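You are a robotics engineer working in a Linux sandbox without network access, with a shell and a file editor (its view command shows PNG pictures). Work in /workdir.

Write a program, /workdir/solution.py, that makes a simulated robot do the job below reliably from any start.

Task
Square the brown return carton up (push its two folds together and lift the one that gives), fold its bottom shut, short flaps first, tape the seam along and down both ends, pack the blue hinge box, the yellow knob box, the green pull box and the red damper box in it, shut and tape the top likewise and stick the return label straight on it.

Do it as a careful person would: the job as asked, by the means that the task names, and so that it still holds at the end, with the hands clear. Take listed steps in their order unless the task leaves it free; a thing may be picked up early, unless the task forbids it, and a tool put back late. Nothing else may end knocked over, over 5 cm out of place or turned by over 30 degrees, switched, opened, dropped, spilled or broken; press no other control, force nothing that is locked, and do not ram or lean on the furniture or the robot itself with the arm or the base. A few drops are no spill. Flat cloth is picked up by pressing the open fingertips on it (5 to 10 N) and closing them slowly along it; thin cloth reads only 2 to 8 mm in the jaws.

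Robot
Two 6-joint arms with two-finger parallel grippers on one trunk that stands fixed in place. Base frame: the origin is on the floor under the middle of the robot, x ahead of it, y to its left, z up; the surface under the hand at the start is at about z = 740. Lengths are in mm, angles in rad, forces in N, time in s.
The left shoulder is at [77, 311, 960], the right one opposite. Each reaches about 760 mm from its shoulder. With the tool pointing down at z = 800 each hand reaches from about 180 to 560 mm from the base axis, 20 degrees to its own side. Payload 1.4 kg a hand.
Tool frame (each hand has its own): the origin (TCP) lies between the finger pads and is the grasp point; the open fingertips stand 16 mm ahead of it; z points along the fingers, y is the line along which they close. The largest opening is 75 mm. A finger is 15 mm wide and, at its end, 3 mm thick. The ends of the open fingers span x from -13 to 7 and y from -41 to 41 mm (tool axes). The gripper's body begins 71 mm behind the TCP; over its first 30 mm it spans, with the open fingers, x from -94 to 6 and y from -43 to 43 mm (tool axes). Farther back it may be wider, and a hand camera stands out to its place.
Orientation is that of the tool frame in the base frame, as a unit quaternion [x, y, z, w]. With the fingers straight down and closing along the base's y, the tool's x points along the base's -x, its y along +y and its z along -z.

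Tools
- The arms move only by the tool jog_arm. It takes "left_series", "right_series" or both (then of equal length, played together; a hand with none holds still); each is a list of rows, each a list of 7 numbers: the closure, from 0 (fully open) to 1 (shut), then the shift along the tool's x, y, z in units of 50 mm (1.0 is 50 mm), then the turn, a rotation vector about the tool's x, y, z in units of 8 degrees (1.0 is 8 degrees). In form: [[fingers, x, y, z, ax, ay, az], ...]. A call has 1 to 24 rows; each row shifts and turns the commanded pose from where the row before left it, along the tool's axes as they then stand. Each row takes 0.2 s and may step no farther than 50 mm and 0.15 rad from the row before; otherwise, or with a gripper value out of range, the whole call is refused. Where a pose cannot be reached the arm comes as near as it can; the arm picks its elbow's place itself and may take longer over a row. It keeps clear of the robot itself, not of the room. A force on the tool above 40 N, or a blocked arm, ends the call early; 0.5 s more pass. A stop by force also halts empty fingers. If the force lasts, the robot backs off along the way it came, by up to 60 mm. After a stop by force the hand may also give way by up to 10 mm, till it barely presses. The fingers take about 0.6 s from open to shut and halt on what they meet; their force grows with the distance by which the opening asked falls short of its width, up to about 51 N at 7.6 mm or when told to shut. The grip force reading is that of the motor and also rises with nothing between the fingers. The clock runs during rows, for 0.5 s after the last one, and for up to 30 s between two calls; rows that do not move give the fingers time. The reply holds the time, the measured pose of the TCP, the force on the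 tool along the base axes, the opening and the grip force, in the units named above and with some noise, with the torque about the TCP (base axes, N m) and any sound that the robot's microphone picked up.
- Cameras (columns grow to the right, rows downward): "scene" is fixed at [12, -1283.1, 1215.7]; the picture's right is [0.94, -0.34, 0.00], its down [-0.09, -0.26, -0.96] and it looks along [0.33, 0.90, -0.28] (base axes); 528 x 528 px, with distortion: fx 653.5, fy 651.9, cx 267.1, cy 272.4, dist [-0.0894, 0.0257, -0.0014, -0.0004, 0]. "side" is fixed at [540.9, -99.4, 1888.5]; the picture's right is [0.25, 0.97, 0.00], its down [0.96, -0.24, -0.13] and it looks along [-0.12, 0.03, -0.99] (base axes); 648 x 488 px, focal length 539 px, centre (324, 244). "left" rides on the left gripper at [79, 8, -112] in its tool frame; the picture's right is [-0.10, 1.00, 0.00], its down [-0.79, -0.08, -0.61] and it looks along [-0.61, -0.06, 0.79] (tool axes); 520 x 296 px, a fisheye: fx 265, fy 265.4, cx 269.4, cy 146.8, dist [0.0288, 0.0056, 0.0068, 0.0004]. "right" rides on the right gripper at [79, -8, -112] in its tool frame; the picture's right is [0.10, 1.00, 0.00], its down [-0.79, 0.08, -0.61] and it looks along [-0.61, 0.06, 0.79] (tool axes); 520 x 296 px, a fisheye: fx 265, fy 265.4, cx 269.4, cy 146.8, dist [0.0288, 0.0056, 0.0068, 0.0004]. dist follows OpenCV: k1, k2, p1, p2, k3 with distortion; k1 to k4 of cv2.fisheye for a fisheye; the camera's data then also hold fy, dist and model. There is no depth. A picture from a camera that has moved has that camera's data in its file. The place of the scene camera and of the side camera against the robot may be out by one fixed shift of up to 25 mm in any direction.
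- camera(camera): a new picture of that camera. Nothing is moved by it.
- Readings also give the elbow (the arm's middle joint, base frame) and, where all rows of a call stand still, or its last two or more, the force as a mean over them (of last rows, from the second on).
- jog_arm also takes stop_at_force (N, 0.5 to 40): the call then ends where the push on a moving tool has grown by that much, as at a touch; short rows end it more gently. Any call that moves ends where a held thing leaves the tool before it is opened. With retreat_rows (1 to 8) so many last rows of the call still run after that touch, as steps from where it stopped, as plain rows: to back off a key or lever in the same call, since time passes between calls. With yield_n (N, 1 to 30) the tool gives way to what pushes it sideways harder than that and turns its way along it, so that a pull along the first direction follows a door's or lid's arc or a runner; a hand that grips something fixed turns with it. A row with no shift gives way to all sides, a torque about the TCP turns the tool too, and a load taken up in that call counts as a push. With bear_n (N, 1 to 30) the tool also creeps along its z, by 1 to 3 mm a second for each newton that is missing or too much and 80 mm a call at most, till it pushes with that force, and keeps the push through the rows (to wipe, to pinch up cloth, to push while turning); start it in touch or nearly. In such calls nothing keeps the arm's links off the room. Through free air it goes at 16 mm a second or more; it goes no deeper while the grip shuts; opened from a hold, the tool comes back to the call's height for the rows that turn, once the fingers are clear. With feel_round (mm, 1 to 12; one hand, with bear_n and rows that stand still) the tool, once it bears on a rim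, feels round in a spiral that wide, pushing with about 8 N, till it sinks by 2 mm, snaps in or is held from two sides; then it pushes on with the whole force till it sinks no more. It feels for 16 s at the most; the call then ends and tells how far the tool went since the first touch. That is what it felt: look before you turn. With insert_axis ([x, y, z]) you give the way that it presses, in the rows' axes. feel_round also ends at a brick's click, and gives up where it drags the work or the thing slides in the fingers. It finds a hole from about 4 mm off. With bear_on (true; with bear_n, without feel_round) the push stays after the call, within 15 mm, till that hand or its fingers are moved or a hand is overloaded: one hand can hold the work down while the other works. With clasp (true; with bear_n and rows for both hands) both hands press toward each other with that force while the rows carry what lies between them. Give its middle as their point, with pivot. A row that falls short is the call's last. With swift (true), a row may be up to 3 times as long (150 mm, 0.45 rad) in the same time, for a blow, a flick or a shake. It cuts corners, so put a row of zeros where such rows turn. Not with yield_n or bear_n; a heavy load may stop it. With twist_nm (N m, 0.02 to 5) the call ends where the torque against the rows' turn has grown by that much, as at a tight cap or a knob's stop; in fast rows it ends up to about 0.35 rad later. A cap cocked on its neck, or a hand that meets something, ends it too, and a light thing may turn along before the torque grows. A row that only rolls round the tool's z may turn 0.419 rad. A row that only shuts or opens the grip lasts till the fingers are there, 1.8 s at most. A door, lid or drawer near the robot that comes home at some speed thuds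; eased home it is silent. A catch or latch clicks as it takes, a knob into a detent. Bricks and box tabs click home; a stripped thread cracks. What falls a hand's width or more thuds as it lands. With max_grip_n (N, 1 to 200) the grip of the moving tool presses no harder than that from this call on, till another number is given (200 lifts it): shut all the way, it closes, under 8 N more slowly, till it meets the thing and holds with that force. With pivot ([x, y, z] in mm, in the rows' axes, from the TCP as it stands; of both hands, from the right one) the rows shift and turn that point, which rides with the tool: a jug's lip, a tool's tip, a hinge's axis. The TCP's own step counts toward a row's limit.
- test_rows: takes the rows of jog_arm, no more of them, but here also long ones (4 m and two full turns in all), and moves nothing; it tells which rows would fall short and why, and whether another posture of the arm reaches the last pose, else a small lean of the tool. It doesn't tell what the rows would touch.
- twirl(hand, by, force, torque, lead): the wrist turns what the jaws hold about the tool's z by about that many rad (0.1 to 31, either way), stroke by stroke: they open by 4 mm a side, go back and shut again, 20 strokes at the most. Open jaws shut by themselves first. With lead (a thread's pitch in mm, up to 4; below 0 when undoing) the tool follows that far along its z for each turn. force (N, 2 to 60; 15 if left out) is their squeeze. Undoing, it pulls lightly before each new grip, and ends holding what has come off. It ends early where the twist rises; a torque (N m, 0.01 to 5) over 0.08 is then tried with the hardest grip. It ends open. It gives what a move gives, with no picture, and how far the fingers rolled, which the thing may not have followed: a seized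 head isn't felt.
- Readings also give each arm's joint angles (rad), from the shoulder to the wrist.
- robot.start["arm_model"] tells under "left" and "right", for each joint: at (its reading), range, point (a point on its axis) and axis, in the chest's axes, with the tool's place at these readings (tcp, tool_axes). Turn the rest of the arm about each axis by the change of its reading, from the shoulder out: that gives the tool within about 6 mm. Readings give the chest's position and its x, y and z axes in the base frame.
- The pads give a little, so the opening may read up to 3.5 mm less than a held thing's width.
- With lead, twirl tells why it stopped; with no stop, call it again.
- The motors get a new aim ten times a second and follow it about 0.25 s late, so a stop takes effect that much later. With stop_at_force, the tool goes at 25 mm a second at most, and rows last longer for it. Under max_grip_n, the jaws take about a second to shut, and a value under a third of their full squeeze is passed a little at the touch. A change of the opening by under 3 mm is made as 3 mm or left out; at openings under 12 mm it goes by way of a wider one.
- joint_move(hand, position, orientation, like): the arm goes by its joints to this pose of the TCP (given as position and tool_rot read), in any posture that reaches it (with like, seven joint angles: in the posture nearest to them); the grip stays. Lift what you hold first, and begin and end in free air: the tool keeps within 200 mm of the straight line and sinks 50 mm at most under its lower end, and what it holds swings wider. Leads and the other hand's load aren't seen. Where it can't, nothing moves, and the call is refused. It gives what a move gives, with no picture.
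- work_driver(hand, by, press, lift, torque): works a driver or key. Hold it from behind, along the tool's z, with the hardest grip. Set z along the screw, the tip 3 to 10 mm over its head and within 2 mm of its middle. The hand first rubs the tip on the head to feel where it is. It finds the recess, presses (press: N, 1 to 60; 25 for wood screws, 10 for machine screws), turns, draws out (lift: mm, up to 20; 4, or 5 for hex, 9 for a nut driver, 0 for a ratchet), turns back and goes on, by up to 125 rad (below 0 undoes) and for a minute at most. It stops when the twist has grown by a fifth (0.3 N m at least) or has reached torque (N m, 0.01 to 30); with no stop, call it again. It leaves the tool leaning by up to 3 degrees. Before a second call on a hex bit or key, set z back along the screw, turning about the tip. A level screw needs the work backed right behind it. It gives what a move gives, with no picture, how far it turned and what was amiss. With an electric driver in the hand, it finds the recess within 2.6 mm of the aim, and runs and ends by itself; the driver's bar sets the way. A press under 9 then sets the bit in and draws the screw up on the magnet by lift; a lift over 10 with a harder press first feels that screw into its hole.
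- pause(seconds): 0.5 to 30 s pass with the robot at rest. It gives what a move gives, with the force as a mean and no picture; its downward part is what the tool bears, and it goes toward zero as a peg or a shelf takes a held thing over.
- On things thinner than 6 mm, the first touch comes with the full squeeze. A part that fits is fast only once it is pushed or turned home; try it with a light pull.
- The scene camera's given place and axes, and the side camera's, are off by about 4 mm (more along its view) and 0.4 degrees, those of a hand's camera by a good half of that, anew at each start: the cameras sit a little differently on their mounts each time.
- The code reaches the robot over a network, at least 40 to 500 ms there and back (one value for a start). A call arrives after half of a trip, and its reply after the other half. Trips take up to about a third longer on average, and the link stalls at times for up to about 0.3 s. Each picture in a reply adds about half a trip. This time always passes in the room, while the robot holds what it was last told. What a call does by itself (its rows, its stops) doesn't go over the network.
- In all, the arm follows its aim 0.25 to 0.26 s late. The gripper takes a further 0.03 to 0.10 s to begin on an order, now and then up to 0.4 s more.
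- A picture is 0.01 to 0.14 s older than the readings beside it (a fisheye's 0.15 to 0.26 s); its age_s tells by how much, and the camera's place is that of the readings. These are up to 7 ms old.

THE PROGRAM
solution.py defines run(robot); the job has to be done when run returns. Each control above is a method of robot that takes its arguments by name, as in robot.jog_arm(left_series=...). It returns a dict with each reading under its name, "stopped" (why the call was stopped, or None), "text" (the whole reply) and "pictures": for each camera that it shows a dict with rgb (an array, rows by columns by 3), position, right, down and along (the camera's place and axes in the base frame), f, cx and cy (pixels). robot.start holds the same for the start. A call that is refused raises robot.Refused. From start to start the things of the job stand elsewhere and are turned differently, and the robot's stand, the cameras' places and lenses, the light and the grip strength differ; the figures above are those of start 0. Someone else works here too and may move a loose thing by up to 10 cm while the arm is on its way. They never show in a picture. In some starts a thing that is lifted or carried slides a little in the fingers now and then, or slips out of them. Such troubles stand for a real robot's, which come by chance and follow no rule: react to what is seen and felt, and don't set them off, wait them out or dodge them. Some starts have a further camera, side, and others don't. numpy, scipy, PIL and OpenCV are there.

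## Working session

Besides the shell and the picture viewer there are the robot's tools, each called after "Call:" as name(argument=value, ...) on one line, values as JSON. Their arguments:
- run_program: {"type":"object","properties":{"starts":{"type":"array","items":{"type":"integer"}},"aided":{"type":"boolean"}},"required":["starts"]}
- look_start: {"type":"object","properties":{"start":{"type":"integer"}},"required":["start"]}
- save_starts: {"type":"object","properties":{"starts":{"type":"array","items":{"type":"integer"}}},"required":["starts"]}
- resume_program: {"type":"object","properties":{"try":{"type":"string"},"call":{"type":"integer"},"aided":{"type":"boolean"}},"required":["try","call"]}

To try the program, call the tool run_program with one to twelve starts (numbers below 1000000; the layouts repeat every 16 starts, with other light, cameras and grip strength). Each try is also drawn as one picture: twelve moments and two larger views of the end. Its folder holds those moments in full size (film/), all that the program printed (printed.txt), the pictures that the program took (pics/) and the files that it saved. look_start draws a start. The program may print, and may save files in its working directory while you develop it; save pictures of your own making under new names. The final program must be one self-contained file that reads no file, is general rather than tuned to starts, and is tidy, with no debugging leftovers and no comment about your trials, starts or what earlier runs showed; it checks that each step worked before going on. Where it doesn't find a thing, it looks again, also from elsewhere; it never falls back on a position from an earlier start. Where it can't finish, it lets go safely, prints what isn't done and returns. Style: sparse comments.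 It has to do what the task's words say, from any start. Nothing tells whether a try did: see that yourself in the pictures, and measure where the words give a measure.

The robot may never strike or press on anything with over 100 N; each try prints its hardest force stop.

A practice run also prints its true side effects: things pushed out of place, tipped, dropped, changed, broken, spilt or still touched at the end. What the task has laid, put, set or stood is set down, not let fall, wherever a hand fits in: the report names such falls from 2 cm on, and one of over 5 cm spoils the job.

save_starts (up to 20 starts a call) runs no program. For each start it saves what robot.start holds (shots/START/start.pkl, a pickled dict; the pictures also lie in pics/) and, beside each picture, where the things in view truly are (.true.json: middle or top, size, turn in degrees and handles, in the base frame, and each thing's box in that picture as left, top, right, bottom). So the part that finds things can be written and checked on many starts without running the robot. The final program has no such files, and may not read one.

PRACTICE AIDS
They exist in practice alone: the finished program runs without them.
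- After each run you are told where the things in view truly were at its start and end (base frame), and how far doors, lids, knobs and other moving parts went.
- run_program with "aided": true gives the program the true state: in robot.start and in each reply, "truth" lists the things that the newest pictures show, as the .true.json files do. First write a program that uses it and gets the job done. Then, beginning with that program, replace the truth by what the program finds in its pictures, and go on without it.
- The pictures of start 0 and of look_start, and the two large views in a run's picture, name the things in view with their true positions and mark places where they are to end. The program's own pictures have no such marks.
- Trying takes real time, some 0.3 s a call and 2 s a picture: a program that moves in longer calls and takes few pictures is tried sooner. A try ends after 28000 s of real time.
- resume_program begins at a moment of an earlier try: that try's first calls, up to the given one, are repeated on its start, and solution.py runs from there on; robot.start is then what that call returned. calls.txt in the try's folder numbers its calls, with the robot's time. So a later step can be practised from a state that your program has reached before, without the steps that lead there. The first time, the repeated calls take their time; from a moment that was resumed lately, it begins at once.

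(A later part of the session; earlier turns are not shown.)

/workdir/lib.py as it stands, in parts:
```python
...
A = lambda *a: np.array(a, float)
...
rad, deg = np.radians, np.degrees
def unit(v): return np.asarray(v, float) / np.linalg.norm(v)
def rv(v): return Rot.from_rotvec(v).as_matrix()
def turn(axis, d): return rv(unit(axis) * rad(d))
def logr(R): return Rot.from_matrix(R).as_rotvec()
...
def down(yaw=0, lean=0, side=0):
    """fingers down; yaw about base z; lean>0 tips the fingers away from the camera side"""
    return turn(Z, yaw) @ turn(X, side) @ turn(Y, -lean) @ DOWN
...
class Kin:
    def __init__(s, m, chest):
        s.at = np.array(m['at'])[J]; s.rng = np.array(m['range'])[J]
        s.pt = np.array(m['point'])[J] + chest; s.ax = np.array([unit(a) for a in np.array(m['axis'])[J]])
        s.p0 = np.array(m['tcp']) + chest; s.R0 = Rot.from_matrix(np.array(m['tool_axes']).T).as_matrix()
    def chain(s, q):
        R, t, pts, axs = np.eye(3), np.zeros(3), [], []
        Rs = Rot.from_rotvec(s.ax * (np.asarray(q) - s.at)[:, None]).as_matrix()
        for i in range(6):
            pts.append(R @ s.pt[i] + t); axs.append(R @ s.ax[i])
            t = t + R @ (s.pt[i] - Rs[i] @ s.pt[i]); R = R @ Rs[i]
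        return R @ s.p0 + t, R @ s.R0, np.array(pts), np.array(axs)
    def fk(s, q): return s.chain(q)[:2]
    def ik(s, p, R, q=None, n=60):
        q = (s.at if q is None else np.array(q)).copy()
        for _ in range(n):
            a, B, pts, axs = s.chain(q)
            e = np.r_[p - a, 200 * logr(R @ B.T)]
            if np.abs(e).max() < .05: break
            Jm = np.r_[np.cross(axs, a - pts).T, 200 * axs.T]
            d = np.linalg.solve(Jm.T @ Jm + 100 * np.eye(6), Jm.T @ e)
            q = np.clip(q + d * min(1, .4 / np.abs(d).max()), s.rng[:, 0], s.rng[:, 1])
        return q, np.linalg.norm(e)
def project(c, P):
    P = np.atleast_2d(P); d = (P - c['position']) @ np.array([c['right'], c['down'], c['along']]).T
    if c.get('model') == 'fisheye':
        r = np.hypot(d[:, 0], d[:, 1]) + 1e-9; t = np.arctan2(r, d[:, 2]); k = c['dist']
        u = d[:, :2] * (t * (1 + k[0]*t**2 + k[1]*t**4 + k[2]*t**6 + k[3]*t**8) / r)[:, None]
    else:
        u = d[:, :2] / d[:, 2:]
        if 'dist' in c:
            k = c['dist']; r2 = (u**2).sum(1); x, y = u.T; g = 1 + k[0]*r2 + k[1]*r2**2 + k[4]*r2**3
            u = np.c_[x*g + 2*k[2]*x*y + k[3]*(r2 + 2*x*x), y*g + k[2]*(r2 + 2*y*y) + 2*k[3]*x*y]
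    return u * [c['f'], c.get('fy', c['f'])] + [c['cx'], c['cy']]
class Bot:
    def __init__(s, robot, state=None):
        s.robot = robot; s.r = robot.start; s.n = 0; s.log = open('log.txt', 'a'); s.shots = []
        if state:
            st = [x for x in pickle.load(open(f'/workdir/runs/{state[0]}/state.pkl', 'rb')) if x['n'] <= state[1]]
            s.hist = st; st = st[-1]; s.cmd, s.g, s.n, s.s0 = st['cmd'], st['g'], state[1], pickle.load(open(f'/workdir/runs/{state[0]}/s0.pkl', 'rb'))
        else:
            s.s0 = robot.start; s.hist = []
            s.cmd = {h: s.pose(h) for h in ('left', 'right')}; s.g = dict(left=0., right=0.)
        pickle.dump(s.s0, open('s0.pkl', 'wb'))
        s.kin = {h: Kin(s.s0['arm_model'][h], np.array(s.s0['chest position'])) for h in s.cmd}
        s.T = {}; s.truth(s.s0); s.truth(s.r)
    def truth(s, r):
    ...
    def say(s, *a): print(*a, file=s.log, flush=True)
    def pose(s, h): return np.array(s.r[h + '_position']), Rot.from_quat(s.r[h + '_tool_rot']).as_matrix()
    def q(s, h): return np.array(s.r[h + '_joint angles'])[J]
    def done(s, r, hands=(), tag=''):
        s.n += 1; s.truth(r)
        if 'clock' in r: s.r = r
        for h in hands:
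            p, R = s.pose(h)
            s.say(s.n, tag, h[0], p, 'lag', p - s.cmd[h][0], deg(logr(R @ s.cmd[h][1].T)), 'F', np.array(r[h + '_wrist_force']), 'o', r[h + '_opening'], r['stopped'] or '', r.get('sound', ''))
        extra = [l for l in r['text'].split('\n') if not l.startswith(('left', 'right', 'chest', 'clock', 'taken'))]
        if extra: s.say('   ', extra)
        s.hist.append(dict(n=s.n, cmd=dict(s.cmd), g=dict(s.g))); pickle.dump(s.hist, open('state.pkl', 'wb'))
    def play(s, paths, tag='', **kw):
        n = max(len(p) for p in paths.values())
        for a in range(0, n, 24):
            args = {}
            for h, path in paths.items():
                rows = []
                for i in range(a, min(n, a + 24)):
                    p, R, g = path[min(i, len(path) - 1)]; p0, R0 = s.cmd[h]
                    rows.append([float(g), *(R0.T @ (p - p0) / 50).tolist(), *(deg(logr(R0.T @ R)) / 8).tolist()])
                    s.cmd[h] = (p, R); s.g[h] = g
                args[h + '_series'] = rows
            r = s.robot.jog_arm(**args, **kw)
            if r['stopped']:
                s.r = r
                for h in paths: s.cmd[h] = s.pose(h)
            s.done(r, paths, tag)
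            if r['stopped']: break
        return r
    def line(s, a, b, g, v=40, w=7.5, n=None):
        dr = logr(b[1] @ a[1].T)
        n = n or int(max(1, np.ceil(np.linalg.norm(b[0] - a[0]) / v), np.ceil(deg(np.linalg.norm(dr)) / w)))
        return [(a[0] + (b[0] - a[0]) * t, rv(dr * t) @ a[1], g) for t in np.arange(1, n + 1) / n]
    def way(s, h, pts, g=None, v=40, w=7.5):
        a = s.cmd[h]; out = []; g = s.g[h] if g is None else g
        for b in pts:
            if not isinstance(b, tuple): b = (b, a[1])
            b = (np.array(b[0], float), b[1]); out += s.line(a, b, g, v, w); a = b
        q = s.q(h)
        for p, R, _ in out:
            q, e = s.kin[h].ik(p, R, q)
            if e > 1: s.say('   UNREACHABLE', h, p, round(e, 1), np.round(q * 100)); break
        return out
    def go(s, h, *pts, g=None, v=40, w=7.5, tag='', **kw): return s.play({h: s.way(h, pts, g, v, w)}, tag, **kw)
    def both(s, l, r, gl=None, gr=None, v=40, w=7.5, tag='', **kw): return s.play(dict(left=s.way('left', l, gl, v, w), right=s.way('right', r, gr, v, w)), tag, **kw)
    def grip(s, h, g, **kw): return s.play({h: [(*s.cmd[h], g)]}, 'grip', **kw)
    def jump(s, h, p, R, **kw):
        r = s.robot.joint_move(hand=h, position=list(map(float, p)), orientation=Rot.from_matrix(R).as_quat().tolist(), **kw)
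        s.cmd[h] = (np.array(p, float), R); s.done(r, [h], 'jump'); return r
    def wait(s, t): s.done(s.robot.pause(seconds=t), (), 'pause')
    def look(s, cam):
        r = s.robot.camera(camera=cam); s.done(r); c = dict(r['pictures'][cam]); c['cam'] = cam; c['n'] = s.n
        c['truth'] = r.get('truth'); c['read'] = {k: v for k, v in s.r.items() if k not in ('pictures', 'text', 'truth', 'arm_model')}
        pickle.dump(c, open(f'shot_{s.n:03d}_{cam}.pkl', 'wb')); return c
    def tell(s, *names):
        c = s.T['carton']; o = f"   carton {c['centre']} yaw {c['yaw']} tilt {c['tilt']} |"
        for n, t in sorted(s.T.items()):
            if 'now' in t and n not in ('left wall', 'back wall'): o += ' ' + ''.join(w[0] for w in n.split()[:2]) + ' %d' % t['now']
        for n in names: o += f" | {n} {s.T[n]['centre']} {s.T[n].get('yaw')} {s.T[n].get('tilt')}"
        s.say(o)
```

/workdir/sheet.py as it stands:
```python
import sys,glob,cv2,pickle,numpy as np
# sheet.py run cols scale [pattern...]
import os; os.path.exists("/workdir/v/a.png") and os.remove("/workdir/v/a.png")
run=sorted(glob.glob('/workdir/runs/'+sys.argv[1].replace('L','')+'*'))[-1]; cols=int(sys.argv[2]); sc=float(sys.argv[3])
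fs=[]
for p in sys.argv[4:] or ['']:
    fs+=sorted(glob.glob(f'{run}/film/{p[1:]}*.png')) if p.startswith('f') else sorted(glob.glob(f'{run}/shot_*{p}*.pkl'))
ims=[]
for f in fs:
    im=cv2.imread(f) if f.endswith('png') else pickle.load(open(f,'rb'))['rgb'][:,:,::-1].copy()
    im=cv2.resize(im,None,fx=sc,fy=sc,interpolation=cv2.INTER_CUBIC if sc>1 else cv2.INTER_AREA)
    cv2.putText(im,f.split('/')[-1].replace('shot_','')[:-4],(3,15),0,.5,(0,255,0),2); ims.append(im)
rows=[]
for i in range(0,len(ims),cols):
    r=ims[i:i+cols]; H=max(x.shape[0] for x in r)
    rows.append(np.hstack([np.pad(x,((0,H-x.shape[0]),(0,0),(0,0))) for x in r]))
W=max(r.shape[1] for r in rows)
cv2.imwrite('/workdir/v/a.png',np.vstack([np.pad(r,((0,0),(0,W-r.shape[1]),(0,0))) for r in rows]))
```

```bash
cd /workdir; cat > cal.py <<'E'
from lib import *
import glob,sys
from scipy.optimize import least_squares
def rays(c, uv):
    u=(np.atleast_2d(uv)-[c['cx'],c['cy']])/[c['f'],c.get('fy',c['f'])]
    if c.get('model')=='fisheye':
        r=np.hypot(*u.T)+1e-9; t=r.copy(); k=c['dist']
        for _ in range(8): t=r/(1+k[0]*t**2+k[1]*t**4+k[2]*t**6+k[3]*t**8)
        return np.c_[u*(np.sin(t)/r)[:,None],np.cos(t)]
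    if 'dist' in c: u=cv2.undistortPoints(u[:,None],np.eye(3),np.array(c['dist']))[:,0]
    d=np.c_[u,np.ones(len(u))]; return d/np.linalg.norm(d,axis=1)[:,None]
def axes(c): return Rot.from_matrix(np.array([c['right'],c['down'],c['along']]).T).as_matrix()
def load(run):
    S=[pickle.load(open(f,'rb')) for f in sorted(glob.glob(run+'/shot_*'))]
    M={}
    for h in ('left','right'):
        g=np.percentile([cv2.cvtColor(c['rgb'],cv2.COLOR_RGB2GRAY) for c in S if c['cam']==h],85,axis=0)
        M[h]=(cv2.dilate((g<110).astype(np.uint8),np.ones((11,11)))==0).astype(np.uint8)
    sift=cv2.SIFT_create(contrastThreshold=.02,enable_precise_upscale=True)
    for c in S:
        k,d=sift.detectAndCompute(cv2.cvtColor(c['rgb'],cv2.COLOR_RGB2GRAY),M.get(c['cam']))
        c['uv']=np.array([p.pt for p in k]); c['d']=np.sqrt(d/d.sum(1)[:,None]); c['ray']=rays(c,c['uv'])
    pairs=[]
    for i,a in enumerate(S):
        for j,b in enumerate(S[:i]):
            D=a['d']@b['d'].T; o=np.argpartition(-D,1,axis=1)[:,:2]; n=np.arange(len(D)); d=2-2*D[n[:,None],o]
            ok=(d[:,0]<.6*d[:,1])&(D.argmax(0)[o[:,0]]==n)
            ia,ib=n[ok],o[ok,0]
            if len(ia)>=8: pairs.append(np.c_[np.full(len(ia),i),np.full(len(ia),j),a['ray'][ia],b['ray'][ib]])
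    return S,np.vstack(pairs)
def epi(P,R,m):
    i,j=m[:,0].astype(int),m[:,1].astype(int)
    a=np.einsum('nij,nj->ni',R[i],m[:,2:5]); b=np.einsum('nij,nj->ni',R[j],m[:,5:8]); t=P[i]-P[j]
    ta,tb=np.cross(t,a),np.cross(t,b)
    return 265*(ta*b).sum(1)/np.sqrt((ta**2).sum(1)+(tb**2).sum(1))
def solve(fun,m,sig,scales=(20,10,5,2,1,.7,.5,.5,.5),x=None):
    x=np.zeros(len(sig)) if x is None else x
    for s in scales:
        r=epi(*fun(x*sig),m)
        Jm=np.array([(epi(*fun((x+1e-3*e)*sig),m)-r)/1e-3 for e in np.eye(len(x))]).T
        for _ in range(1):
            w=1/(1+(r/s)**2)**2/max(s,1)**2
            H=Jm.T@(Jm*w[:,None])+np.eye(len(x)); x=x-np.linalg.solve(H,Jm.T@(w*r)+x)
    r=epi(*fun(x*sig),m); print('inl',(abs(r)<1).mean().round(3),(abs(r)<3).mean().round(3),'med',np.median(abs(r)).round(3),len(m))
    return x*sig,np.sqrt(np.diag(np.linalg.inv(H)))*sig
if __name__=='__main__':
    for run in sys.argv[1:]:
        S,m=load(run); s0=pickle.load(open(run+'/s0.pkl','rb'))
        print([int(((m[:,0]==i)|(m[:,1]==i)).sum()) for i in range(len(S))])
        pickle.dump((S,m,s0),open(run+'/cal.pkl','wb'))
E
python3 cal.py runs/005_start1 runs/005_start12
cat > cal2.py <<'E'
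from cal import *
np.set_printoptions(precision=2)
for run in sys.argv[1:]:
    S,m,s0=pickle.load(open(run+'/cal.pkl','rb')); m=m[::3]
    K={h:Kin(s0['arm_model'][h],np.array(s0['chest position'])) for h in ('left','right')}
    P0=np.array([c['position'] for c in S]); R0=np.array([axes(c) for c in S])
    JP=np.zeros((len(S),3,6)); JR=JP.copy(); Q=np.zeros((len(S),6)); G=Q.copy(); H=np.zeros(len(S),int); TR=np.tile(np.eye(3),(len(S),1,1))
    for i,c in enumerate(S):
        if c['cam'] in K:
            q=np.array(c['read'][c['cam']+'_joint angles'])[J]; p,R,pts,ax=K[c['cam']].chain(q); Q[i]=q; TR[i]=R
            JP[i]=np.cross(ax,P0[i]-pts).T; JR[i]=ax.T; H[i]=c['cam']=='right'
            com=[(pts[1]+pts[2])/2,(pts[2]+pts[3])/2,pts[4],p+R@A(-45,0,-100)]; ms=[1.4,1.0,.5,.9]; frm=[1,2,3,5]
            for j in range(6): G[i,j]=sum(np.cross(c_-pts[j],-9.81e-3*m_*Z)@ax[j] for c_,m_,f in zip(com,ms,frm) if f>=j)
        else: H[i]=2+(c['cam']=='scene')
    def mk(kind):
        def fun(x):
            P=P0.copy(); W=np.zeros_like(P); mt=x[:24].reshape(4,6); y=x[24:]
            dq=np.zeros((len(S),6)); hh=np.minimum(H,1)
            dq+=y[:12].reshape(2,6)[hh]
            if kind=='flex': dq+=y[12:24].reshape(2,6)[hh]*G
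            if kind=='flexgain': dq+=y[12:24].reshape(2,6)[hh]*G+y[24:36].reshape(2,6)[hh]*(Q-Q[2:].mean(0))
            if kind=='play': dq+=y[12:24].reshape(2,6)[hh]*G+y[24:36].reshape(2,6)[hh]*np.tanh(G/.05)
            if kind=='free': dq+=y[12:].reshape(-1,6)
            dq=rad(dq); fun.dq=dq
            P+=np.einsum('nij,nj->ni',JP,dq)+np.einsum('nij,nj->ni',TR,mt[H,:3]); W=np.einsum('nij,nj->ni',JR,dq)+np.einsum('nij,nj->ni',TR,rad(mt[H,3:]))
            return P,Rot.from_rotvec(W).as_matrix()@R0
        return fun
    base=np.r_[[2,2,2,.25,.25,.25]*2,[14,14,14,.4,.4,.4]*2,[2]*12]
    for kind,ex in (('off',[]),('flex',[.5]*12),('flexgain',[.5]*12+[2]*12),('play',[.5]*12+[.5]*12)):
        print(run,kind); x,sd=solve(mk(kind),m,np.r_[base,ex]); print(x[24:].reshape(-1,12)); 
        if kind=='flex': print(x[:24].reshape(2,12)); print('sd',sd[24:].reshape(-1,12))
E
time python3 cal2.py runs/005_start1 runs/005_start12
```

```text
[768, 954, 862, 1006, 777, 1259, 1045, 951, 1301, 1417, 1549, 1018, 1231, 1521, 1680, 1428, 1079, 1248, 1145, 872, 1381, 1243, 1215, 1076, 1528, 606, 1453, 1566, 1276, 735, 772, 733, 1454, 526, 1449, 1047, 1367, 748, 1503, 649, 1270, 1068, 1368, 906, 1706, 1212]
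[920, 1014, 1035, 1219, 870, 1063, 1126, 879, 1304, 1488, 1552, 740, 1600, 1508, 1769, 1294, 1432, 1191, 1237, 905, 1538, 1105, 1312, 796, 1762, 588, 1587, 1567, 1239, 1090, 982, 823, 1876, 656, 1386, 903, 1382, 789, 1733, 921, 1328, 861, 1505, 799, 1426, 1150]
runs/005_start1 off
inl 0.507 0.602 med 0.962 8828
[[-1.82  0.71  0.29  1.48 -0.17  1.36  1.35  0.79 -0.13 -3.74 -1.3  -1.5 ]]
runs/005_start1 flex
inl 0.52 0.602 med 0.881 8828
[[-1.63  0.53  0.    1.14 -0.12  1.42  1.23 -0.5   1.5  -4.07 -1.31 -1.58]
 [ 0.    0.02  0.1   0.31  0.54 -0.02  0.    0.05 -0.09  0.26  0.53 -0.01]]
[[-1.08 -1.45  0.65  0.16 -0.06  0.02  2.96  0.87 -1.22  0.01  0.03 -0.06]
 [-3.82  6.11 -4.13 -0.24  0.08  0.64 10.19 -4.12 -4.55  0.05  0.18 -0.03]]
sd [[0.13 0.18 0.2  0.18 0.03 0.24 0.12 0.2  0.34 0.24 0.04 0.24]
 [0.5  0.01 0.03 0.06 0.11 0.5  0.5  0.01 0.06 0.09 0.13 0.5 ]]
runs/005_start1 flexgain
inl 0.525 0.601 med 0.844 8828
[[-1.48  0.07 -1.28  1.69 -0.11  1.42  1.04 -0.16 -0.22 -3.21 -1.28 -1.51]
 [ 0.    0.17  0.14  0.32 -0.04 -0.    0.    0.02  0.15 -0.37  0.01 -0.01]
 [-0.26 -0.71  0.48  0.3  -0.37 -0.03 -0.41 -0.13 -0.39 -0.69 -0.42 -0.03]]
runs/005_start1 play
inl 0.522 0.602 med 0.864 8828
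[[-1.61  0.51 -0.1   1.12 -0.12  1.4   1.21 -0.65  1.35 -3.85 -1.33 -1.56]
 [ 0.    0.02  0.11  0.23  0.71 -0.01  0.    0.06 -0.09  0.26  0.05 -0.  ]
 [ 0.    0.03 -0.01  0.06 -0.08 -0.26  0.   -0.04  0.08  0.03  0.13 -0.06]]
runs/005_start12 off
inl 0.503 0.607 med 0.985 9209
[[ 1.    1.04  0.26  1.07  1.81 -0.46 -0.06  1.04  0.74  1.16  1.35 -4.75]]
runs/005_start12 flex
inl 0.525 0.607 med 0.857 9209
[[ 1.23  0.25  0.45  0.74  1.83 -0.41 -0.03  0.04  2.39  0.76  1.39 -4.74]
 [ 0.    0.04  0.07  0.42  0.64 -0.03  0.    0.04 -0.16  0.54  0.37 -0.01]]
[[ 4.09  0.73 -2.25 -0.03 -0.06 -0.01  1.86 -1.22 -2.3   0.12 -0.09 -0.04]
 [-9.62 -2.74 -4.33 -0.02  0.27 -0.23  1.08 -2.48 -5.56  0.01  0.27 -0.16]]
sd [[0.11 0.17 0.18 0.16 0.02 0.24 0.1  0.21 0.34 0.21 0.04 0.24]
 [0.5  0.01 0.03 0.06 0.11 0.5  0.5  0.01 0.06 0.1  0.14 0.5 ]]
runs/005_start12 flexgain
inl 0.53 0.608 med 0.814 9209
[[ 1.23 -0.18 -1.25  1.61  1.85 -0.35 -0.03 -0.63  0.59  1.64  1.39 -4.69]
 [ 0.    0.18  0.16  0.21 -0.05 -0.    0.    0.18  0.01  0.21  0.02 -0.  ]
 [-0.27 -0.7   0.37  0.03 -0.42 -0.09 -0.42 -0.82  0.27 -0.07 -0.33 -0.11]]
runs/005_start12 play
inl 0.53 0.608 med 0.83 9209
[[ 1.25  0.32  0.24  0.76  1.84 -0.42 -0.02 -0.03  2.22  0.51  1.4  -4.72]
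 [ 0.    0.04  0.08  0.34  0.83 -0.02  0.    0.05 -0.18  0.57  0.08 -0.01]
 [ 0.    0.02  0.01  0.11 -0.07 -0.41  0.   -0.    0.14  0.47  0.08 -0.18]]
real	0m6.593s
user	0m12.122s
sys	0m0.117s
```

```bash
cd /workdir; cat > cal3.py <<'E'
from cal import *
import cal
np.set_printoptions(precision=2)
def prep(run):
    S,m,s0=pickle.load(open(run+'/cal.pkl','rb'))
    K={h:Kin(s0['arm_model'][h],np.array(s0['chest position'])) for h in ('left','right')}
    P0=np.array([c['position'] for c in S]); R0=np.array([axes(c) for c in S])
    JP=np.zeros((len(S),3,6)); JR=JP.copy(); Q=np.zeros((len(S),6)); G=Q.copy(); H=np.zeros(len(S),int); TR=np.tile(np.eye(3),(len(S),1,1))
    for i,c in enumerate(S):
        if c['cam'] in K:
            q=np.array(c['read'][c['cam']+'_joint angles'])[J]; p,R,pts,ax=K[c['cam']].chain(q); Q[i]=q; TR[i]=R
            JP[i]=np.cross(ax,P0[i]-pts).T; JR[i]=ax.T; H[i]=c['cam']=='right'
            com=[(pts[1]+pts[2])/2,(pts[2]+pts[3])/2,pts[4],p+R@A(-45,0,-100)]; ms=[1.4,1.0,.5,.9]; frm=[1,2,3,5]
            for j in range(6): G[i,j]=sum(np.cross(c_-pts[j],-9.81e-3*m_*Z)@ax[j] for c_,m_,f in zip(com,ms,frm) if f>=j)
        else: H[i]=2+(c['cam']=='scene')
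    return S,m,P0,R0,JP,JR,Q,G,H,TR
for run in sys.argv[1:]:
    S,m,P0,R0,JP,JR,Q,G,H,TR=prep(run)
    def poses(x,kind):
        P=P0.copy(); mt=x[:24].reshape(4,6); y=x[40:]; hh=np.minimum(H,1)
        dq=y[:12].reshape(2,6)[hh]+y[12:18]*G
        if kind=='gain': dq+=y[18:30].reshape(2,6)[hh]*(Q-Q[2:].mean(0))
        if kind=='play': dq+=y[18:30].reshape(2,6)[hh]*np.tanh(G/.05)
        if kind=='free': dq+=y[18:].reshape(-1,6)
        dq=rad(dq); poses.dq=dq
        P+=np.einsum('nij,nj->ni',JP,dq)+np.einsum('nij,nj->ni',TR,mt[H,:3]); W=np.einsum('nij,nj->ni',JR,dq)+np.einsum('nij,nj->ni',TR,rad(mt[H,3:]))
        return P,Rot.from_rotvec(W).as_matrix()@R0
    def res(x,kind,m):
        P,R=poses(x,kind); it=x[24:40].reshape(4,4); mm=m.copy()
        for col,s in ((0,slice(2,5)),(1,slice(5,8))):
            k=it[H[m[:,col].astype(int)]]; d=m[:,s]; t=np.arccos(d[:,2]); u=d[:,:2]*(t/np.sin(t))[:,None]
            u=u*(1+k[:,:1]/100+k[:,3:]/100*t[:,None]**2)+k[:,1:3]/265; t=np.hypot(*u.T); mm[:,s]=np.c_[u*(np.sin(t)/t)[:,None],np.cos(t)]
        return epi(P,R,mm)
    def sol(kind,m,sig,x,scales):
        for s in scales:
            r=res(x*sig,kind,m); Jm=np.array([(res((x+1e-3*e)*sig,kind,m)-r)/1e-3 for e in np.eye(len(x))]).T
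            w=1/(1+(r/s)**2)**2/max(s,1)**2; Hh=Jm.T@(Jm*w[:,None])+np.eye(len(x)); x=x-np.linalg.solve(Hh,Jm.T@(w*r)+x)
        return x
    base=np.r_[[2,2,2,.25,.25,.25]*2,[14,14,14,.4,.4,.4]*2,[1,2,2,1]*4,[2]*12,[.5]*6]
    x0=sol('flex',m[::3],base,np.zeros(len(base)),(20,10,5,2,1,1,1)); m=m[abs(res(x0*base,'flex',m))<2.5]
    for kind,ex in (('flex',[]),('gain',[2]*12),('play',[.5]*12),('free',[.3]*6*len(S))):
        sig=np.r_[base,ex]; x=sol(kind,m,sig,np.r_[x0,np.zeros(len(ex))],(1,.7,.7,.7))*sig
        print(run,kind,np.median(abs(res(x,kind,m))).round(3),x[40:52],x[52:58])
        if kind=='flex': print(x[:24].reshape(2,12),x[24:40])
        elif kind=='free': print(x[58:].reshape(-1,6)[2:].std(0))
        else: print(x[58:])
E
time python3 cal3.py runs/005_start1 runs/005_start12
```

```text
runs/005_start1 flex 0.354 [-2.04  0.14  0.51  1.21 -0.19  1.46  1.59 -0.08  0.3  -4.   -1.36 -1.64] [ 0.    0.04  0.06  0.24  0.69 -0.17]
[[ -1.49  -1.29   0.21   0.05  -0.11   0.01   1.66   0.46   0.21  -0.05  -0.06  -0.05]
 [ -4.77   6.26  -2.29  -0.35   0.17   1.3   39.35 -15.35   4.12   0.32   0.79   0.36]] [-0.07 -0.6  -0.42  0.06  0.1  -0.1  -0.58 -0.03 -0.15 -0.1   0.11  0.09 -0.2  -3.25  0.89 -0.03]
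runs/005_start1 gain 0.319 [-1.91  0.77 -1.12  1.6  -0.14  1.4   1.5   0.26 -0.98 -3.58 -1.32 -1.48] [ 0.    0.02  0.22  0.03 -0.08 -0.06]
[-0.33 -0.1  -0.06 -0.25 -0.4  -0.07 -0.42  0.31  0.19  0.02 -0.48 -0.05]
runs/005_start1 play 0.344 [-1.9   0.08  0.4   1.17 -0.18  1.45  1.54 -0.19  0.08 -3.77 -1.4  -1.68] [ 0.    0.04  0.07  0.15  0.64 -0.06]
[ 0.    0.01  0.03  0.07 -0.07 -0.77  0.   -0.01  0.    0.05  0.04 -0.52]
runs/005_start1 free 0.206 [-1.69  0.49 -0.2   1.46  0.04  1.46  1.44 -0.14  0.12 -3.71 -1.19 -1.57] [ 0.    0.02  0.04  0.34  0.36 -0.01]
[0.1  0.06 0.08 0.06 0.08 0.07]
runs/005_start12 flex 0.352 [ 1.25  0.14  0.77  0.79  1.84 -0.37 -0.05 -0.15  1.56  0.94  1.32 -4.93] [ 0.    0.04  0.01  0.38  0.52 -0.22]
[[ 3.29  0.63 -1.85 -0.09 -0.11 -0.01  0.14 -1.46  0.19 -0.03  0.16 -0.02]
 [ 2.05  2.15  2.25 -0.05  0.55 -0.47  8.49  4.19 -2.86 -0.2   0.53 -0.1 ]] [ 0.42 -0.34 -0.26 -0.17  0.6  -0.67  1.12 -0.27 -0.08  0.09  1.97 -0.03  0.15  1.56  0.16  0.06]
runs/005_start12 gain 0.319 [ 1.2  -0.33 -0.88  1.51  1.84 -0.42 -0.08 -0.77  0.08  1.68  1.38 -4.77] [ 0.    0.19  0.1   0.26  0.03 -0.09]
[-0.24 -0.8   0.4   0.1  -0.28 -0.08 -0.31 -0.49  0.68  0.33 -0.29 -0.08]
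runs/005_start12 play 0.335 [ 1.28  0.18  0.49  0.8   1.84 -0.42 -0.06 -0.14  1.14  0.25  1.3  -4.96] [ 0.    0.04  0.04  0.26  0.64 -0.07]
[ 0.    0.01  0.03  0.1  -0.08 -0.9   0.   -0.01  0.07  0.96 -0.   -0.55]
runs/005_start12 free 0.185 [ 0.85  0.1   0.08  1.31  1.76 -0.4   0.28  0.02  0.32  1.7   1.19 -4.74] [ 0.    0.05  0.02  0.43  0.53 -0.01]
[0.11 0.05 0.07 0.07 0.1  0.07]
real	0m29.963s
user	0m33.826s
sys	0m0.595s
```

```bash
cd /workdir; python3 - <<'E'
s=open('lib.py').read()
s=s.replace("""    def fk(s, q): return s.chain(q)[:2]
""","""    def fk(s, q): return s.chain(q)[:2]
    dq = np.zeros(6)
    def flex(s, q):
        p, R, pts, ax = s.chain(q)
        com = np.array([(pts[1] + pts[2]) / 2, (pts[2] + pts[3]) / 2, pts[4], p + R @ A(-45, 0, -100)])
        m = A(1.4, 1, .5, .9) * (A(1, 2, 3, 5) >= np.arange(6)[:, None])
        G = (np.cross(m @ com - m.sum(1)[:, None] * pts, -9.81e-3 * Z) * ax).sum(1)
        return rad(A(0, .04, .04, .35, .5, 0)) * G
    def shift(s, p, R, q, sign):
        a, B = s.fk(q); c, D = s.fk(q + sign * (s.dq + s.flex(q)))
        return p + c - a, D @ B.T @ R
""")
s=s.replace("def __init__(s, robot, state=None):","def __init__(s, robot, state=None, cal=None):")
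s=s.replace("""            s.cmd = {h: s.pose(h) for h in ('left', 'right')}; s.g = dict(left=0., right=0.)
""","""            s.g = dict(left=0., right=0.)
""")
s=s.replace("st = st[-1]; s.cmd, s.g,","st = st[-1]; s.raw = st['raw']; s.cmd, s.g,")
s=s.replace("for h in s.cmd}\n        s.T","""for h in s.g}
        if cal: s.kin['left'].dq, s.kin['right'].dq = rad(CAL[cal]).reshape(2, 6)
        if not state: s.cmd = {h: s.pose(h) for h in s.g}; s.raw = {h: s.read(h) for h in s.g}
        s.T""")
s=s.replace("    def pose(s, h): return np","    def pose(s, h): return s.kin[h].shift(*s.read(h), s.q(h), 1)\n    def read(s, h): return np")
s=s.replace("cmd=dict(s.cmd), g","cmd=dict(s.cmd), raw=dict(s.raw), g")
s=s.replace("""                rows = []
""","""                rows = []; q = s.q(h)
""")
s=s.replace("""p0, R0 = s.cmd[h]
""","""p0, R0 = s.raw[h]; s.cmd[h] = (p, R)
                    q = s.kin[h].ik(p, R, q)[0]; p, R = s.kin[h].shift(p, R, q, -1)
""")
s=s.replace("s.cmd[h] = (p, R); s.g[h] = g","s.raw[h] = (p, R); s.g[h] = g")
s=s.replace("for h in paths: s.cmd[h] = s.pose(h)","for h in paths: s.cmd[h] = s.pose(h); s.raw[h] = s.read(h)")
s=s.replace("""        r = s.robot.joint_move(""","""        s.cmd[h] = (np.array(p, float), R); p, R = s.raw[h] = s.kin[h].shift(p, R, s.kin[h].ik(p, R, s.q(h))[0], -1)
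        r = s.robot.joint_move(""").replace("s.cmd[h] = (np.array(p, float), R); s.done","s.done")
s=s.replace("class Bot:","CAL = {1: [-1.85,.2,.3,1.2,-.15,1.46, 1.5,-.08,.3,-4,-1.3,-1.6], 12: [1.1,.14,.6,.95,1.82,-.4, .1,-.1,1.1,1.2,1.3,-4.8]}\nclass Bot:")
s=s.replace("""    def tell(s, *names):
""","""    def carton(s):
        t = s.T['carton']; return np.array(t['centre']), turn(Z, t['yaw'])
    def tell(s, *names, cam='side'):
        if cam: s.look(cam)
""")
open('lib.py','w').write(s)
E
cat > solution.py <<'E'
import sys; sys.path.insert(0,'/workdir')
from lib import *
def run(robot):
    b=Bot(robot,cal=12); c,C=b.carton(); c[2]=740; yaw=b.T['carton']['yaw']+90
    W=lambda x,y,z:c+C@A(x,y,z)
    tip=lambda p,R:(p-R@A(-3,0,16),R)
    RL,RR=down(yaw,10,-25),down(yaw,10,35)
    b.both([tip(W(-122,0,90),RL)],[tip(W(280,0,90),RR)],1,1)
    b.both([tip(W(-122,0,12),RL)],[tip(W(280,0,12),RR)],v=20)
    for z in (6,2,-2,-6):
        b.both([tip(W(-122,0,z),RL)],[tip(W(280,0,z),RR)],v=20)
    b.look('left'); b.look('right')
    for d in (0,5,10):
        b.both([tip(W(-112+d/2,0,-2),RL)],[tip(W(262-d,0,-2),RR)],v=5); b.tell()
    for th in (5,10,20,40,60,80,90,105):
        r=142
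        b.go('right',tip(W(110+r*np.cos(rad(th)),0,r*np.sin(rad(th))),RR),v=8); b.tell()
        if th in (20,60,105): b.look('scene')
    b.go('right',tip(W(150,0,150),RR),v=8); b.tell(); b.wait(3); b.tell(); b.look('scene')
E
```

```text
(no output)
```

Call:
run_program(starts=[12], aided=true)

```text
start 12: the program ran to its end; ended at 43 s after 38 calls; force stops 0; side effects: return carton right is still touched; return carton left is still touched; picture: runs/006_start12/film.png
truly, at the start (base frame, mm): brown return carton middle [430.0, 133.0, 742.0], turned -94.0 degrees; blue hinge box middle [457.0, 318.0, 759.0], turned 5.0 degrees; brown return carton inside top [386.0, 137.0, 818.0], turned -94.0 degrees; yellow knob box middle [555.0, 435.0, 759.0], turned 135.0 degrees; green pull box middle [685.0, 58.0, 755.0], turned -119.0 degrees; red damper box middle [673.0, 280.0, 754.0], turned -76.0 degrees; return label middle [547.0, -405.0, 815.0], turned -90.0 degrees; brown return carton back bottom flap middle [330.0, -9.0, 751.0], turned to 0.0 degrees (shut 90.0, open 0.0); brown return carton back wall middle [418.0, -16.0, 751.0], turned to 178.0 degrees (shut 90.0, open 0.0); brown return carton left bottom flap middle [348.0, 175.0, 748.0], turned to 0.0 degrees (shut 90.0, open 0.0); brown return carton left wall middle [433.0, 168.0, 748.0], turned to 2.0 degrees (shut 90.0, open 0.0); brown return carton front bottom flap middle [341.0, 140.0, 742.0], turned to 0.0 degrees (shut 90.0, open 0.0); brown return carton back top flap middle [507.0, -23.0, 751.0], turned to 0.0 degrees (shut 90.0, open 0.0); brown return carton left top flap middle [517.0, 162.0, 748.0], turned to 0.0 degrees (shut 90.0, open 0.0);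 brown return carton front top flap middle [519.0, 126.0, 742.0], turned to 0.0 degrees (shut 90.0, open 0.0); red tape gun middle [545.0, -205.0, 769.0], turned 24.0 degrees
truly, at the end (base frame, mm): brown return carton middle [437.0, 197.0, 782.0], turned -95.0 degrees; blue hinge box middle [462.0, 350.0, 759.0], turned -2.0 degrees; brown return carton inside top [395.0, 228.0, 853.0], turned -95.0 degrees; yellow knob box middle [555.0, 435.0, 759.0], turned 135.0 degrees; green pull box middle [685.0, 58.0, 755.0], turned -119.0 degrees; red damper box middle [673.0, 280.0, 754.0], turned -76.0 degrees; return label middle [547.0, -405.0, 815.0], turned -90.0 degrees; brown return carton left wall middle [440.0, 231.0, 775.0], turned to 2.1 degrees (shut 90.0, open 0.0); brown return carton right wall middle [423.0, 26.0, 853.0], turned to 2.1 degrees (shut 90.0, open 0.0); brown return carton left top flap middle [525.0, 224.0, 775.0], turned to 0.0 degrees (shut 90.0, open 0.0); brown return carton right top flap middle [507.0, 19.0, 853.0], turned to -0.0 degrees (shut 90.0, open 0.0); brown return carton left bottom flap middle [356.0, 239.0, 775.0], turned to 0.0 degrees (shut 90.0, open 0.0); brown return carton back wall middle [426.0, 61.0, 846.0], turned to 177.9 degrees (shut 90.0, open 0.0); brown return carton right bottom flap middle [338.0, 33.0, 853.0], turned to -0.0 degrees (shut 90.0, open 0.0); brown return carton front top flap middle [526.0, 189.0, 782.0], turned to -0.0 degrees (shut 90.0, open 0.0); brown return carton back top flap middle [514.0, 54.0, 846.0], turned to 0.0 degrees (shut 90.0, open 0.0)
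truly, parts that move: brown return carton back bottom flap turns from 90 (shut) to 0 (open) degrees: 0 at the start, 0 to 0 on the way, 0 at the end; brown return carton back wall turns from 90 (shut) to 0 (open) degrees: 178 at the start, 177.9 to 178 on the way, 177.9 at the end; brown return carton left bottom flap turns from 90 (shut) to 0 (open) degrees: 0 at the start, 0 to 0 on the way, 0 at the end; brown return carton left wall turns from 90 (shut) to 0 (open) degrees: 2 at the start, 2 to 2.1 on the way, 2.1 at the end; brown return carton front bottom flap turns from 90 (shut) to 0 (open) degrees: 0 at the start, 0 to 0 on the way, -0 at the end; brown return carton back top flap turns from 90 (shut) to 0 (open) degrees: 0 at the start, 0 to 0 on the way, 0 at the end; brown return carton left top flap turns from 90 (shut) to 0 (open) degrees: 0 at the start, 0 to 0 on the way, 0 at the end; brown return carton front top flap turns from 90 (shut) to 0 (open) degrees: 0 at the start, 0 to 0 on the way, -0 at the end
```

```bash
cd /workdir; ./ll; python3 sheet.py L 4 0.7 scene left right
```

```text
1 l [428.9 260.9 846.5] lag [-4.3 -0.6 2.7] [0.4 0.4 -0.2] F [-1.2 -1.3 0.3] o 0.0 
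1 r [407.9 -154.5 846. ] lag [3.7 0.2 3.5] [-0.5 -0.7 -0.3] F [0.6 0.8 1.4] o 0.0 
2 l [436.6 262.3 770.5] lag [3.4 0.7 4.7] [0.5 -0.5 -0. ] F [-0.2 0. 1.2] o 0.0 
2 r [407.2 -154.2 768.3] lag [3. 0.4 3.8] [-0.4 -0.7 -0.3] F [-1.4 0.2 1. ] o 0.0 
3 l [436.3 262.1 764.2] lag [3.1 0.5 4.4] [0.5 -0.3 -0.1] F [-0.8 0.8 0.5] o 0.0 
3 r [407. -154.7 762.2] lag [2.8 -0.1 3.7] [-0.4 -0.4 -0.3] F [0.3 0.4 0. ] o 0.0 
4 l [436.3 261.6 760.9] lag [3. 0. 5.1] [0.5 -0.5 -0.2] F [1. 0.4 0.2] o 0.0 
4 r [406.8 -154.6 757. ] lag [2.7 0. 2.6] [-0.4 -0.4 -0.3] F [0.1 0.8 0.6] o 0.0 
5 l [436.3 262.1 757. ] lag [3. 0.5 5.2] [0.5 -0.4 -0.1] F [1. -0.7 0.7] o 0.0 
5 r [407.3 -154.7 753.9] lag [3.1 -0.1 3.4] [-0.4 -0.6 -0.4] F [-0.3 0.7 0.9] o 0.0 
6 l [436.4 261.7 752.3] lag [3.2 0.2 4.5] [0.5 -0.4 -0.1] F [0.4 0. 0.7] o 0.0 
6 r [406.8 -154.8 750. ] lag [2.7 -0.2 3.5] [-0.4 -0.3 -0.3] F [-0.1 -1.4 2.4] o 0.0 
9 l [433.2 254.9 751. ] lag [0.6 3.3 -0.8] [0.1 0. -0.3] F [1.4 -0.1 0.5] o 0.0 
9 r [404.6 -139.4 751.1] lag [-0.8 -2.7 0.6] [0.1 -0. -0.2] F [-0.3 -0.3 0.7] o 0.0 
 carton [430.0, 135.0, 742.0] yaw -94.0 tilt 0 | bb 0 bt 0 fb 0 ft 0 lb 0 lt 0 rb 0 rw 2
11 l [433. 253.2 751.2] lag [0.7 4.2 -0.6] [0.1 0.2 -0.1] F [1.3 1.7 0.9] o 0.0 
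11 r [403.3 -135.2 750.9] lag [-2.4 -3.5 0.4] [-0.1 0.1 -0.3] F [-0.6 -0.3 0.4] o 0.0 
 carton [430.0, 139.0, 742.0] yaw -95.0 tilt 0 | bb 0 bt 0 fb 0 ft 0 lb 0 lt 0 rb 0 rw 2
13 l [433. 252.9 751.1] lag [0.8 6.4 -0.7] [0.2 0.3 0.2] F [0.5 2.7 2.5] o 0.0 
13 r [403.2 -134.3 750.3] lag [-2.9 -7.6 -0.2] [-0.5 0.4 -0.7] F [-1.7 -2.6 2.1] o 0.0 
 carton [430.0, 139.0, 742.0] yaw -95.0 tilt 0 | bb 0 bt 0 fb 0 ft 0 lb 0 lt 0 rb 0 rw 2
15 r [399.2 -134.1 752.6] lag [-6.9 -8. -12.3] [-0.9 1.5 -0.5] F [1.3 -1.3 -1. ] o 0.0 
 carton [429.0, 139.0, 742.0] yaw -95.0 tilt 0 | bb 0 bt 0 fb 0 ft 0 lb 0 lt 0 rb 0 rw 2
17 r [399.1 -133.5 765.3] lag [-7.2 -9. -11.9] [-1.3 1.4 -0.4] F [-0.6 -2.3 -1.8] o 0.0 
 carton [429.0, 139.0, 746.0] yaw -95.0 tilt 2 | bb 0 bt 0 fb 0 ft 0 lb 0 lt 0 rb 0 rw 2
19 r [399.6 -131.4 786.6] lag [-7.1 -13.2 -14.5] [-2.2 1.7 -0.8] F [-0.9 -2.9 -1.6] o 0.0 
 carton [429.0, 140.0, 752.0] yaw -95.0 tilt 5 | bb 0 bt 0 fb 0 ft 0 lb 0 lt 0 rb 0 rw 2
22 r [402.7 -123.6 821.7] lag [-5.7 -30.1 -22.1] [-5.9 2.4 -2.1] F [0. -7.4 -1.2] o 0.0 
 carton [430.0, 141.0, 762.0] yaw -95.0 tilt 11 | bb 0 bt 0 fb 0 ft 0 lb 0 lt 0 rb 0 rw 2
24 r [410. -109.6 847.6] lag [-1. -53.7 -27.9] [-10.8 2.5 -4.2] F [-0.5 -13.6 2.5] o 0.0 
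 carton [433.0, 148.0, 770.0] yaw -94.0 tilt 15 | bb 0 bt 0 fb 0 ft 0 lb 0 lt 0 rb 0 rw 2
27 r [423.3 -87. 871.9] lag [9.1 -77.3 -20.4] [-14.6 0.4 -6.7] F [-0.3 -17.6 6.4] o 0.0 
 carton [439.0, 164.0, 778.0] yaw -92.0 tilt 19 | bb 0 bt 0 fb 0 ft 0 lb 0 lt 0 rb 0 rt 0 rw 2
29 r [432.6 -76.5 873.5] lag [16.6 -91.5 -21. ] [-17. -0.6 -7.9] F [-1.4 -21.1 6.3] o 0.0 
 carton [442.0, 171.0, 778.0] yaw -91.0 tilt 19 | bb 0 bt 0 fb 0 ft 0 lb 0 lt 0 rb 0 rt 0 rw 2
31 r [445. -56.6 866.3] lag [26.4 -108.2 -23.3] [-19.6 -1.6 -9.3] F [-1.1 -22.1 5.7] o 0.0 
 carton [448.0, 192.0, 775.0] yaw -89.0 tilt 18 | bb 0 bt 0 fb 0 ft 0 lb 0 lt 0 rb 0 rt 0 rw 2
34 r [413.1 -54.2 887. ] lag [-0.1 -29.3 -15.5] [-7.1 2. -2.8] F [2.3 -6.7 1.7] o 0.0 
 carton [437.0, 197.0, 782.0] yaw -95.0 tilt 22 | bb 0 bt 0 fb 0 ft 0 lb 0 lt 0 rb 0 rt 0 rw 2
 carton [437.0, 197.0, 782.0] yaw -95.0 tilt 22 | bb 0 bt 0 fb 0 ft 0 lb 0 lt 0 rb 0 rt 0 rw 2
```

View /workdir/v/a.png

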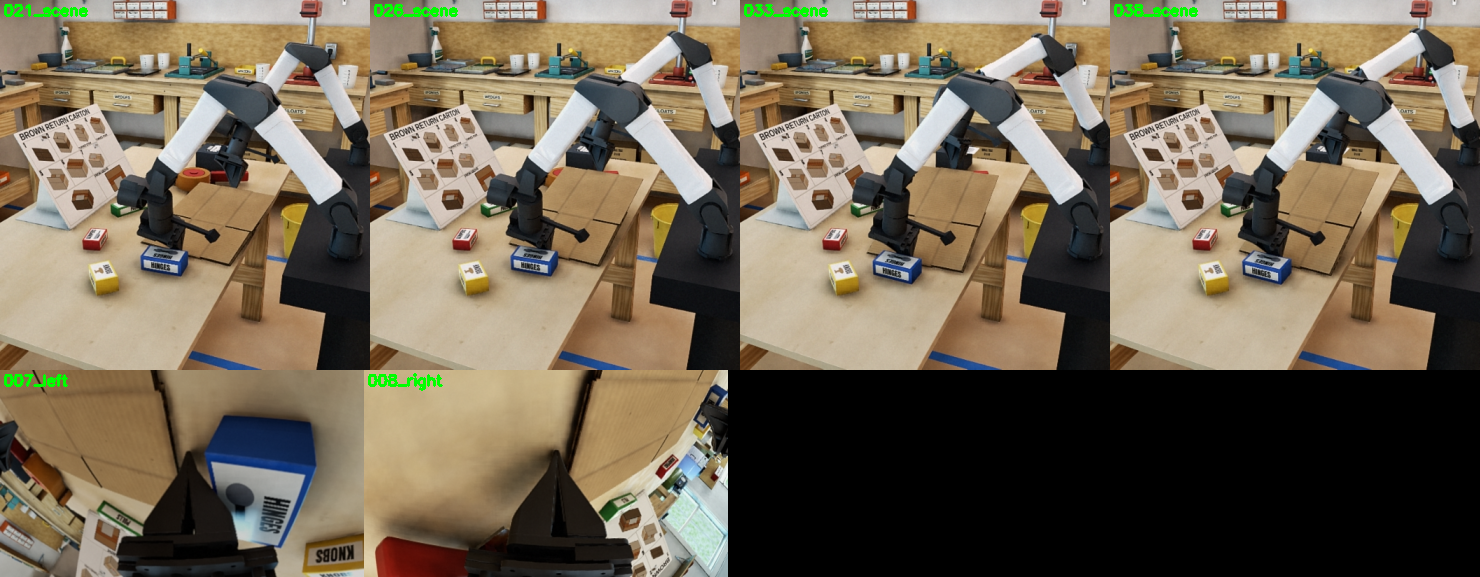

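```bash
cd /workdir; python3 - <<'E'
from lib import *
import glob
np.set_printoptions(precision=2)
s0=pickle.load(open('runs/006_start12/s0.pkl','rb')); H={x['n']:x for x in pickle.load(open('runs/006_start12/state.pkl','rb'))}
for f in sorted(glob.glob('runs/006_start12/shot_*side*'))[4:11:2]:
  c=pickle.load(open(f,'rb')); r=c['read']
  for h in ('right','left'):
    k=Kin(s0['arm_model'][h],np.array(s0['chest position'])); q=np.array(r[h+'_joint angles'])[J]
    qc,e=k.ik(*H[c['n']]['raw'][h],q); p,R,pts,ax=k.chain(q)
    tau=np.cross(ax,p-pts)@np.array(r[h+'_wrist_force'])/1000+ax@np.array(r[h+'_torque'])
    print(h[0],c['n'],'tau',tau,'K',(tau/(q-qc)).round(0), 'F',r[h+'_wrist_force'])
E
```

```text
r 18 tau [-0.7   0.84  0.79  0.3   0.46 -0.16] K [  57.   45.   40. -136.   29.   11.] F [-0.6, -2.3, -1.8]
l 18 tau [-0.7  -0.49 -0.38 -0.06  0.17  0.  ] K [ 50. -60.  30.  -4.  67.  -0.] F [0.4, 1.7, 1.2]
r 23 tau [-2.6   0.69  0.98  0.46  1.04 -0.33] K [67. 35. 51. 10. 13.  9.] F [0.0, -7.4, -1.2]
l 23 tau [-1.22 -0.66 -0.59 -0.17  0.36 -0.12] K [ 86. -80.  46. -11.  66.   8.] F [0.7, 3.2, 1.4]
r 28 tau [-6.51 -2.    0.41  1.29  2.18 -0.66] K [73. 65. 15.  9. 10.  9.] F [-0.3, -17.6, 6.4]
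l 28 tau [-3.11 -2.22 -1.23 -0.    1.08 -0.26] K [119. 384.  96.  -0.  13.  14.] F [-0.3, 8.1, 6.1]
r 32 tau [-8.41 -1.53  1.78  2.29  2.85 -0.93] K [70. 39. 56. 12. 10.  9.] F [-1.1, -22.1, 5.7]
l 32 tau [-5.   -3.19 -2.1  -0.31  1.94 -0.44] K [ 92. 170. 152. -21.  11.  11.] F [0.0, 12.7, 8.0]
```

```bash
cd /workdir; python3 - <<'E'
s=open('lib.py').read()
s=s.replace("""def project(c""","""STIFF = A(80, 80, 80, 10, 10, 10)
W0 = np.zeros(6)
def wp(b):
    return (np.array(b[0], float), b[1], W0 if len(b) < 3 else np.r_[b[2], 0, 0, 0][:6])
def project(c""",1)
s=s.replace("""    def shift(s, p, R, q, sign):
        a, B = s.fk(q); c, D = s.fk(q + sign * (s.dq + s.flex(q)))
""","""    def shift(s, p, R, q, sign, w=W0):
        a, B, pts, ax = s.chain(q); tau = np.cross(ax, a - pts) @ w[:3] / 1000 + ax @ w[3:]
        qc = q + sign * (s.dq + s.flex(q)) + tau / STIFF; c, D = s.fk(qc)
""")
s=s.replace("p, R, g = path[min(i, len(path) - 1)]; p0, R0 = s.raw[h]; s.cmd[h] = (p, R)","p, R, w, g = path[min(i, len(path) - 1)]; p0, R0 = s.raw[h]; s.cmd[h] = (p, R, w)")
s=s.replace("s.kin[h].shift(p, R, q, -1)","s.kin[h].shift(p, R, q, -1, w)")
s=s.replace("""        dr = logr(b[1] @ a[1].T)
""","""        a, b = wp(a), wp(b); dr = logr(b[1] @ a[1].T)
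""")
s=s.replace("np.ceil(deg(np.linalg.norm(dr)) / w)))","np.ceil(deg(np.linalg.norm(dr)) / w), np.ceil(np.linalg.norm(b[2][:3] - a[2][:3]) / 2)))")
s=s.replace("rv(dr * t) @ a[1], g)","rv(dr * t) @ a[1], a[2] + (b[2] - a[2]) * t, g)")
s=s.replace("b = (np.array(b[0], float), b[1]); out","b = wp(b); out").replace("for p, R, _ in out","for p, R, *_ in out").replace("[(*s.cmd[h], g)]","[(*wp(s.cmd[h]), g)]")
s=s.replace("'lag', p - s.cmd[h][0], deg(logr(R @ s.cmd[h][1].T)), 'F', np.array(r[h + '_wrist_force']), 'o', r[h + '_opening']","'lag', I(p - s.cmd[h][0]), I(deg(logr(R @ s.cmd[h][1].T))), 'F', I(r[h + '_wrist_force']), 'o', round(r[h + '_opening'])").replace("h[0], p, 'lag'","h[0], I(p), 'lag'")
s=s.replace("def unit(v)","I = lambda v: np.round(v).astype(int)\ndef unit(v)")
s=s.replace("""o += ' ' + ''.join(w[0] for w in n.split()[:2]) + ' %d' % t['now']""","""o += (' ' + ''.join(w[0] for w in n.split()[:2]) + ' %.0f' % t['now']) if abs(t['now']) > .9 else ''""").replace("""n not in ('left wall', 'back wall')""","""n != 'back wall'""").replace("""carton {c['centre']} yaw {c['yaw']}""","""carton {I(c['centre'])} yaw {c['yaw']:.0f}""")
open('lib.py','w').write(s)
E
cat > solution.py <<'E'
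import sys; sys.path.insert(0,'/workdir')
from lib import *
def run(robot):
    b=Bot(robot,cal=12); c,C=b.carton(); c[2]=740; yaw=b.T['carton']['yaw']+90
    W=lambda x,y,z:c+C@A(x,y,z)
    tip=lambda p,R,F=(0,0,0):(p-R@A(-3,0,13),R,C@A(*F))
    RL,RR=down(yaw,10,-15),down(yaw,10,25)
    b.both([tip(W(-122,0,90),RL),tip(W(-122,0,12),RL)],[tip(W(280,0,90),RR),tip(W(280,0,12),RR)],1,1)
    b.both([tip(W(-122,0,-3),RL)],[tip(W(280,0,-3),RR)],v=10)
    b.both([tip(W(-113,0,-1),RL)],[tip(W(263,0,-1),RR)],v=10)
    for F in (5,15,22,28,33):
        b.both([tip(W(-113,0,-1),RL,(F,0,-1))],[tip(W(263,0,0),RR,(-F,0,0))],v=5); b.tell()
    b.look('left'); b.look('right')
    for z in (5,10,20):
        b.go('right',tip(W(263,0,z),RR,(-F,0,0)),v=3); b.tell()
E
```

```text
(no output)
```

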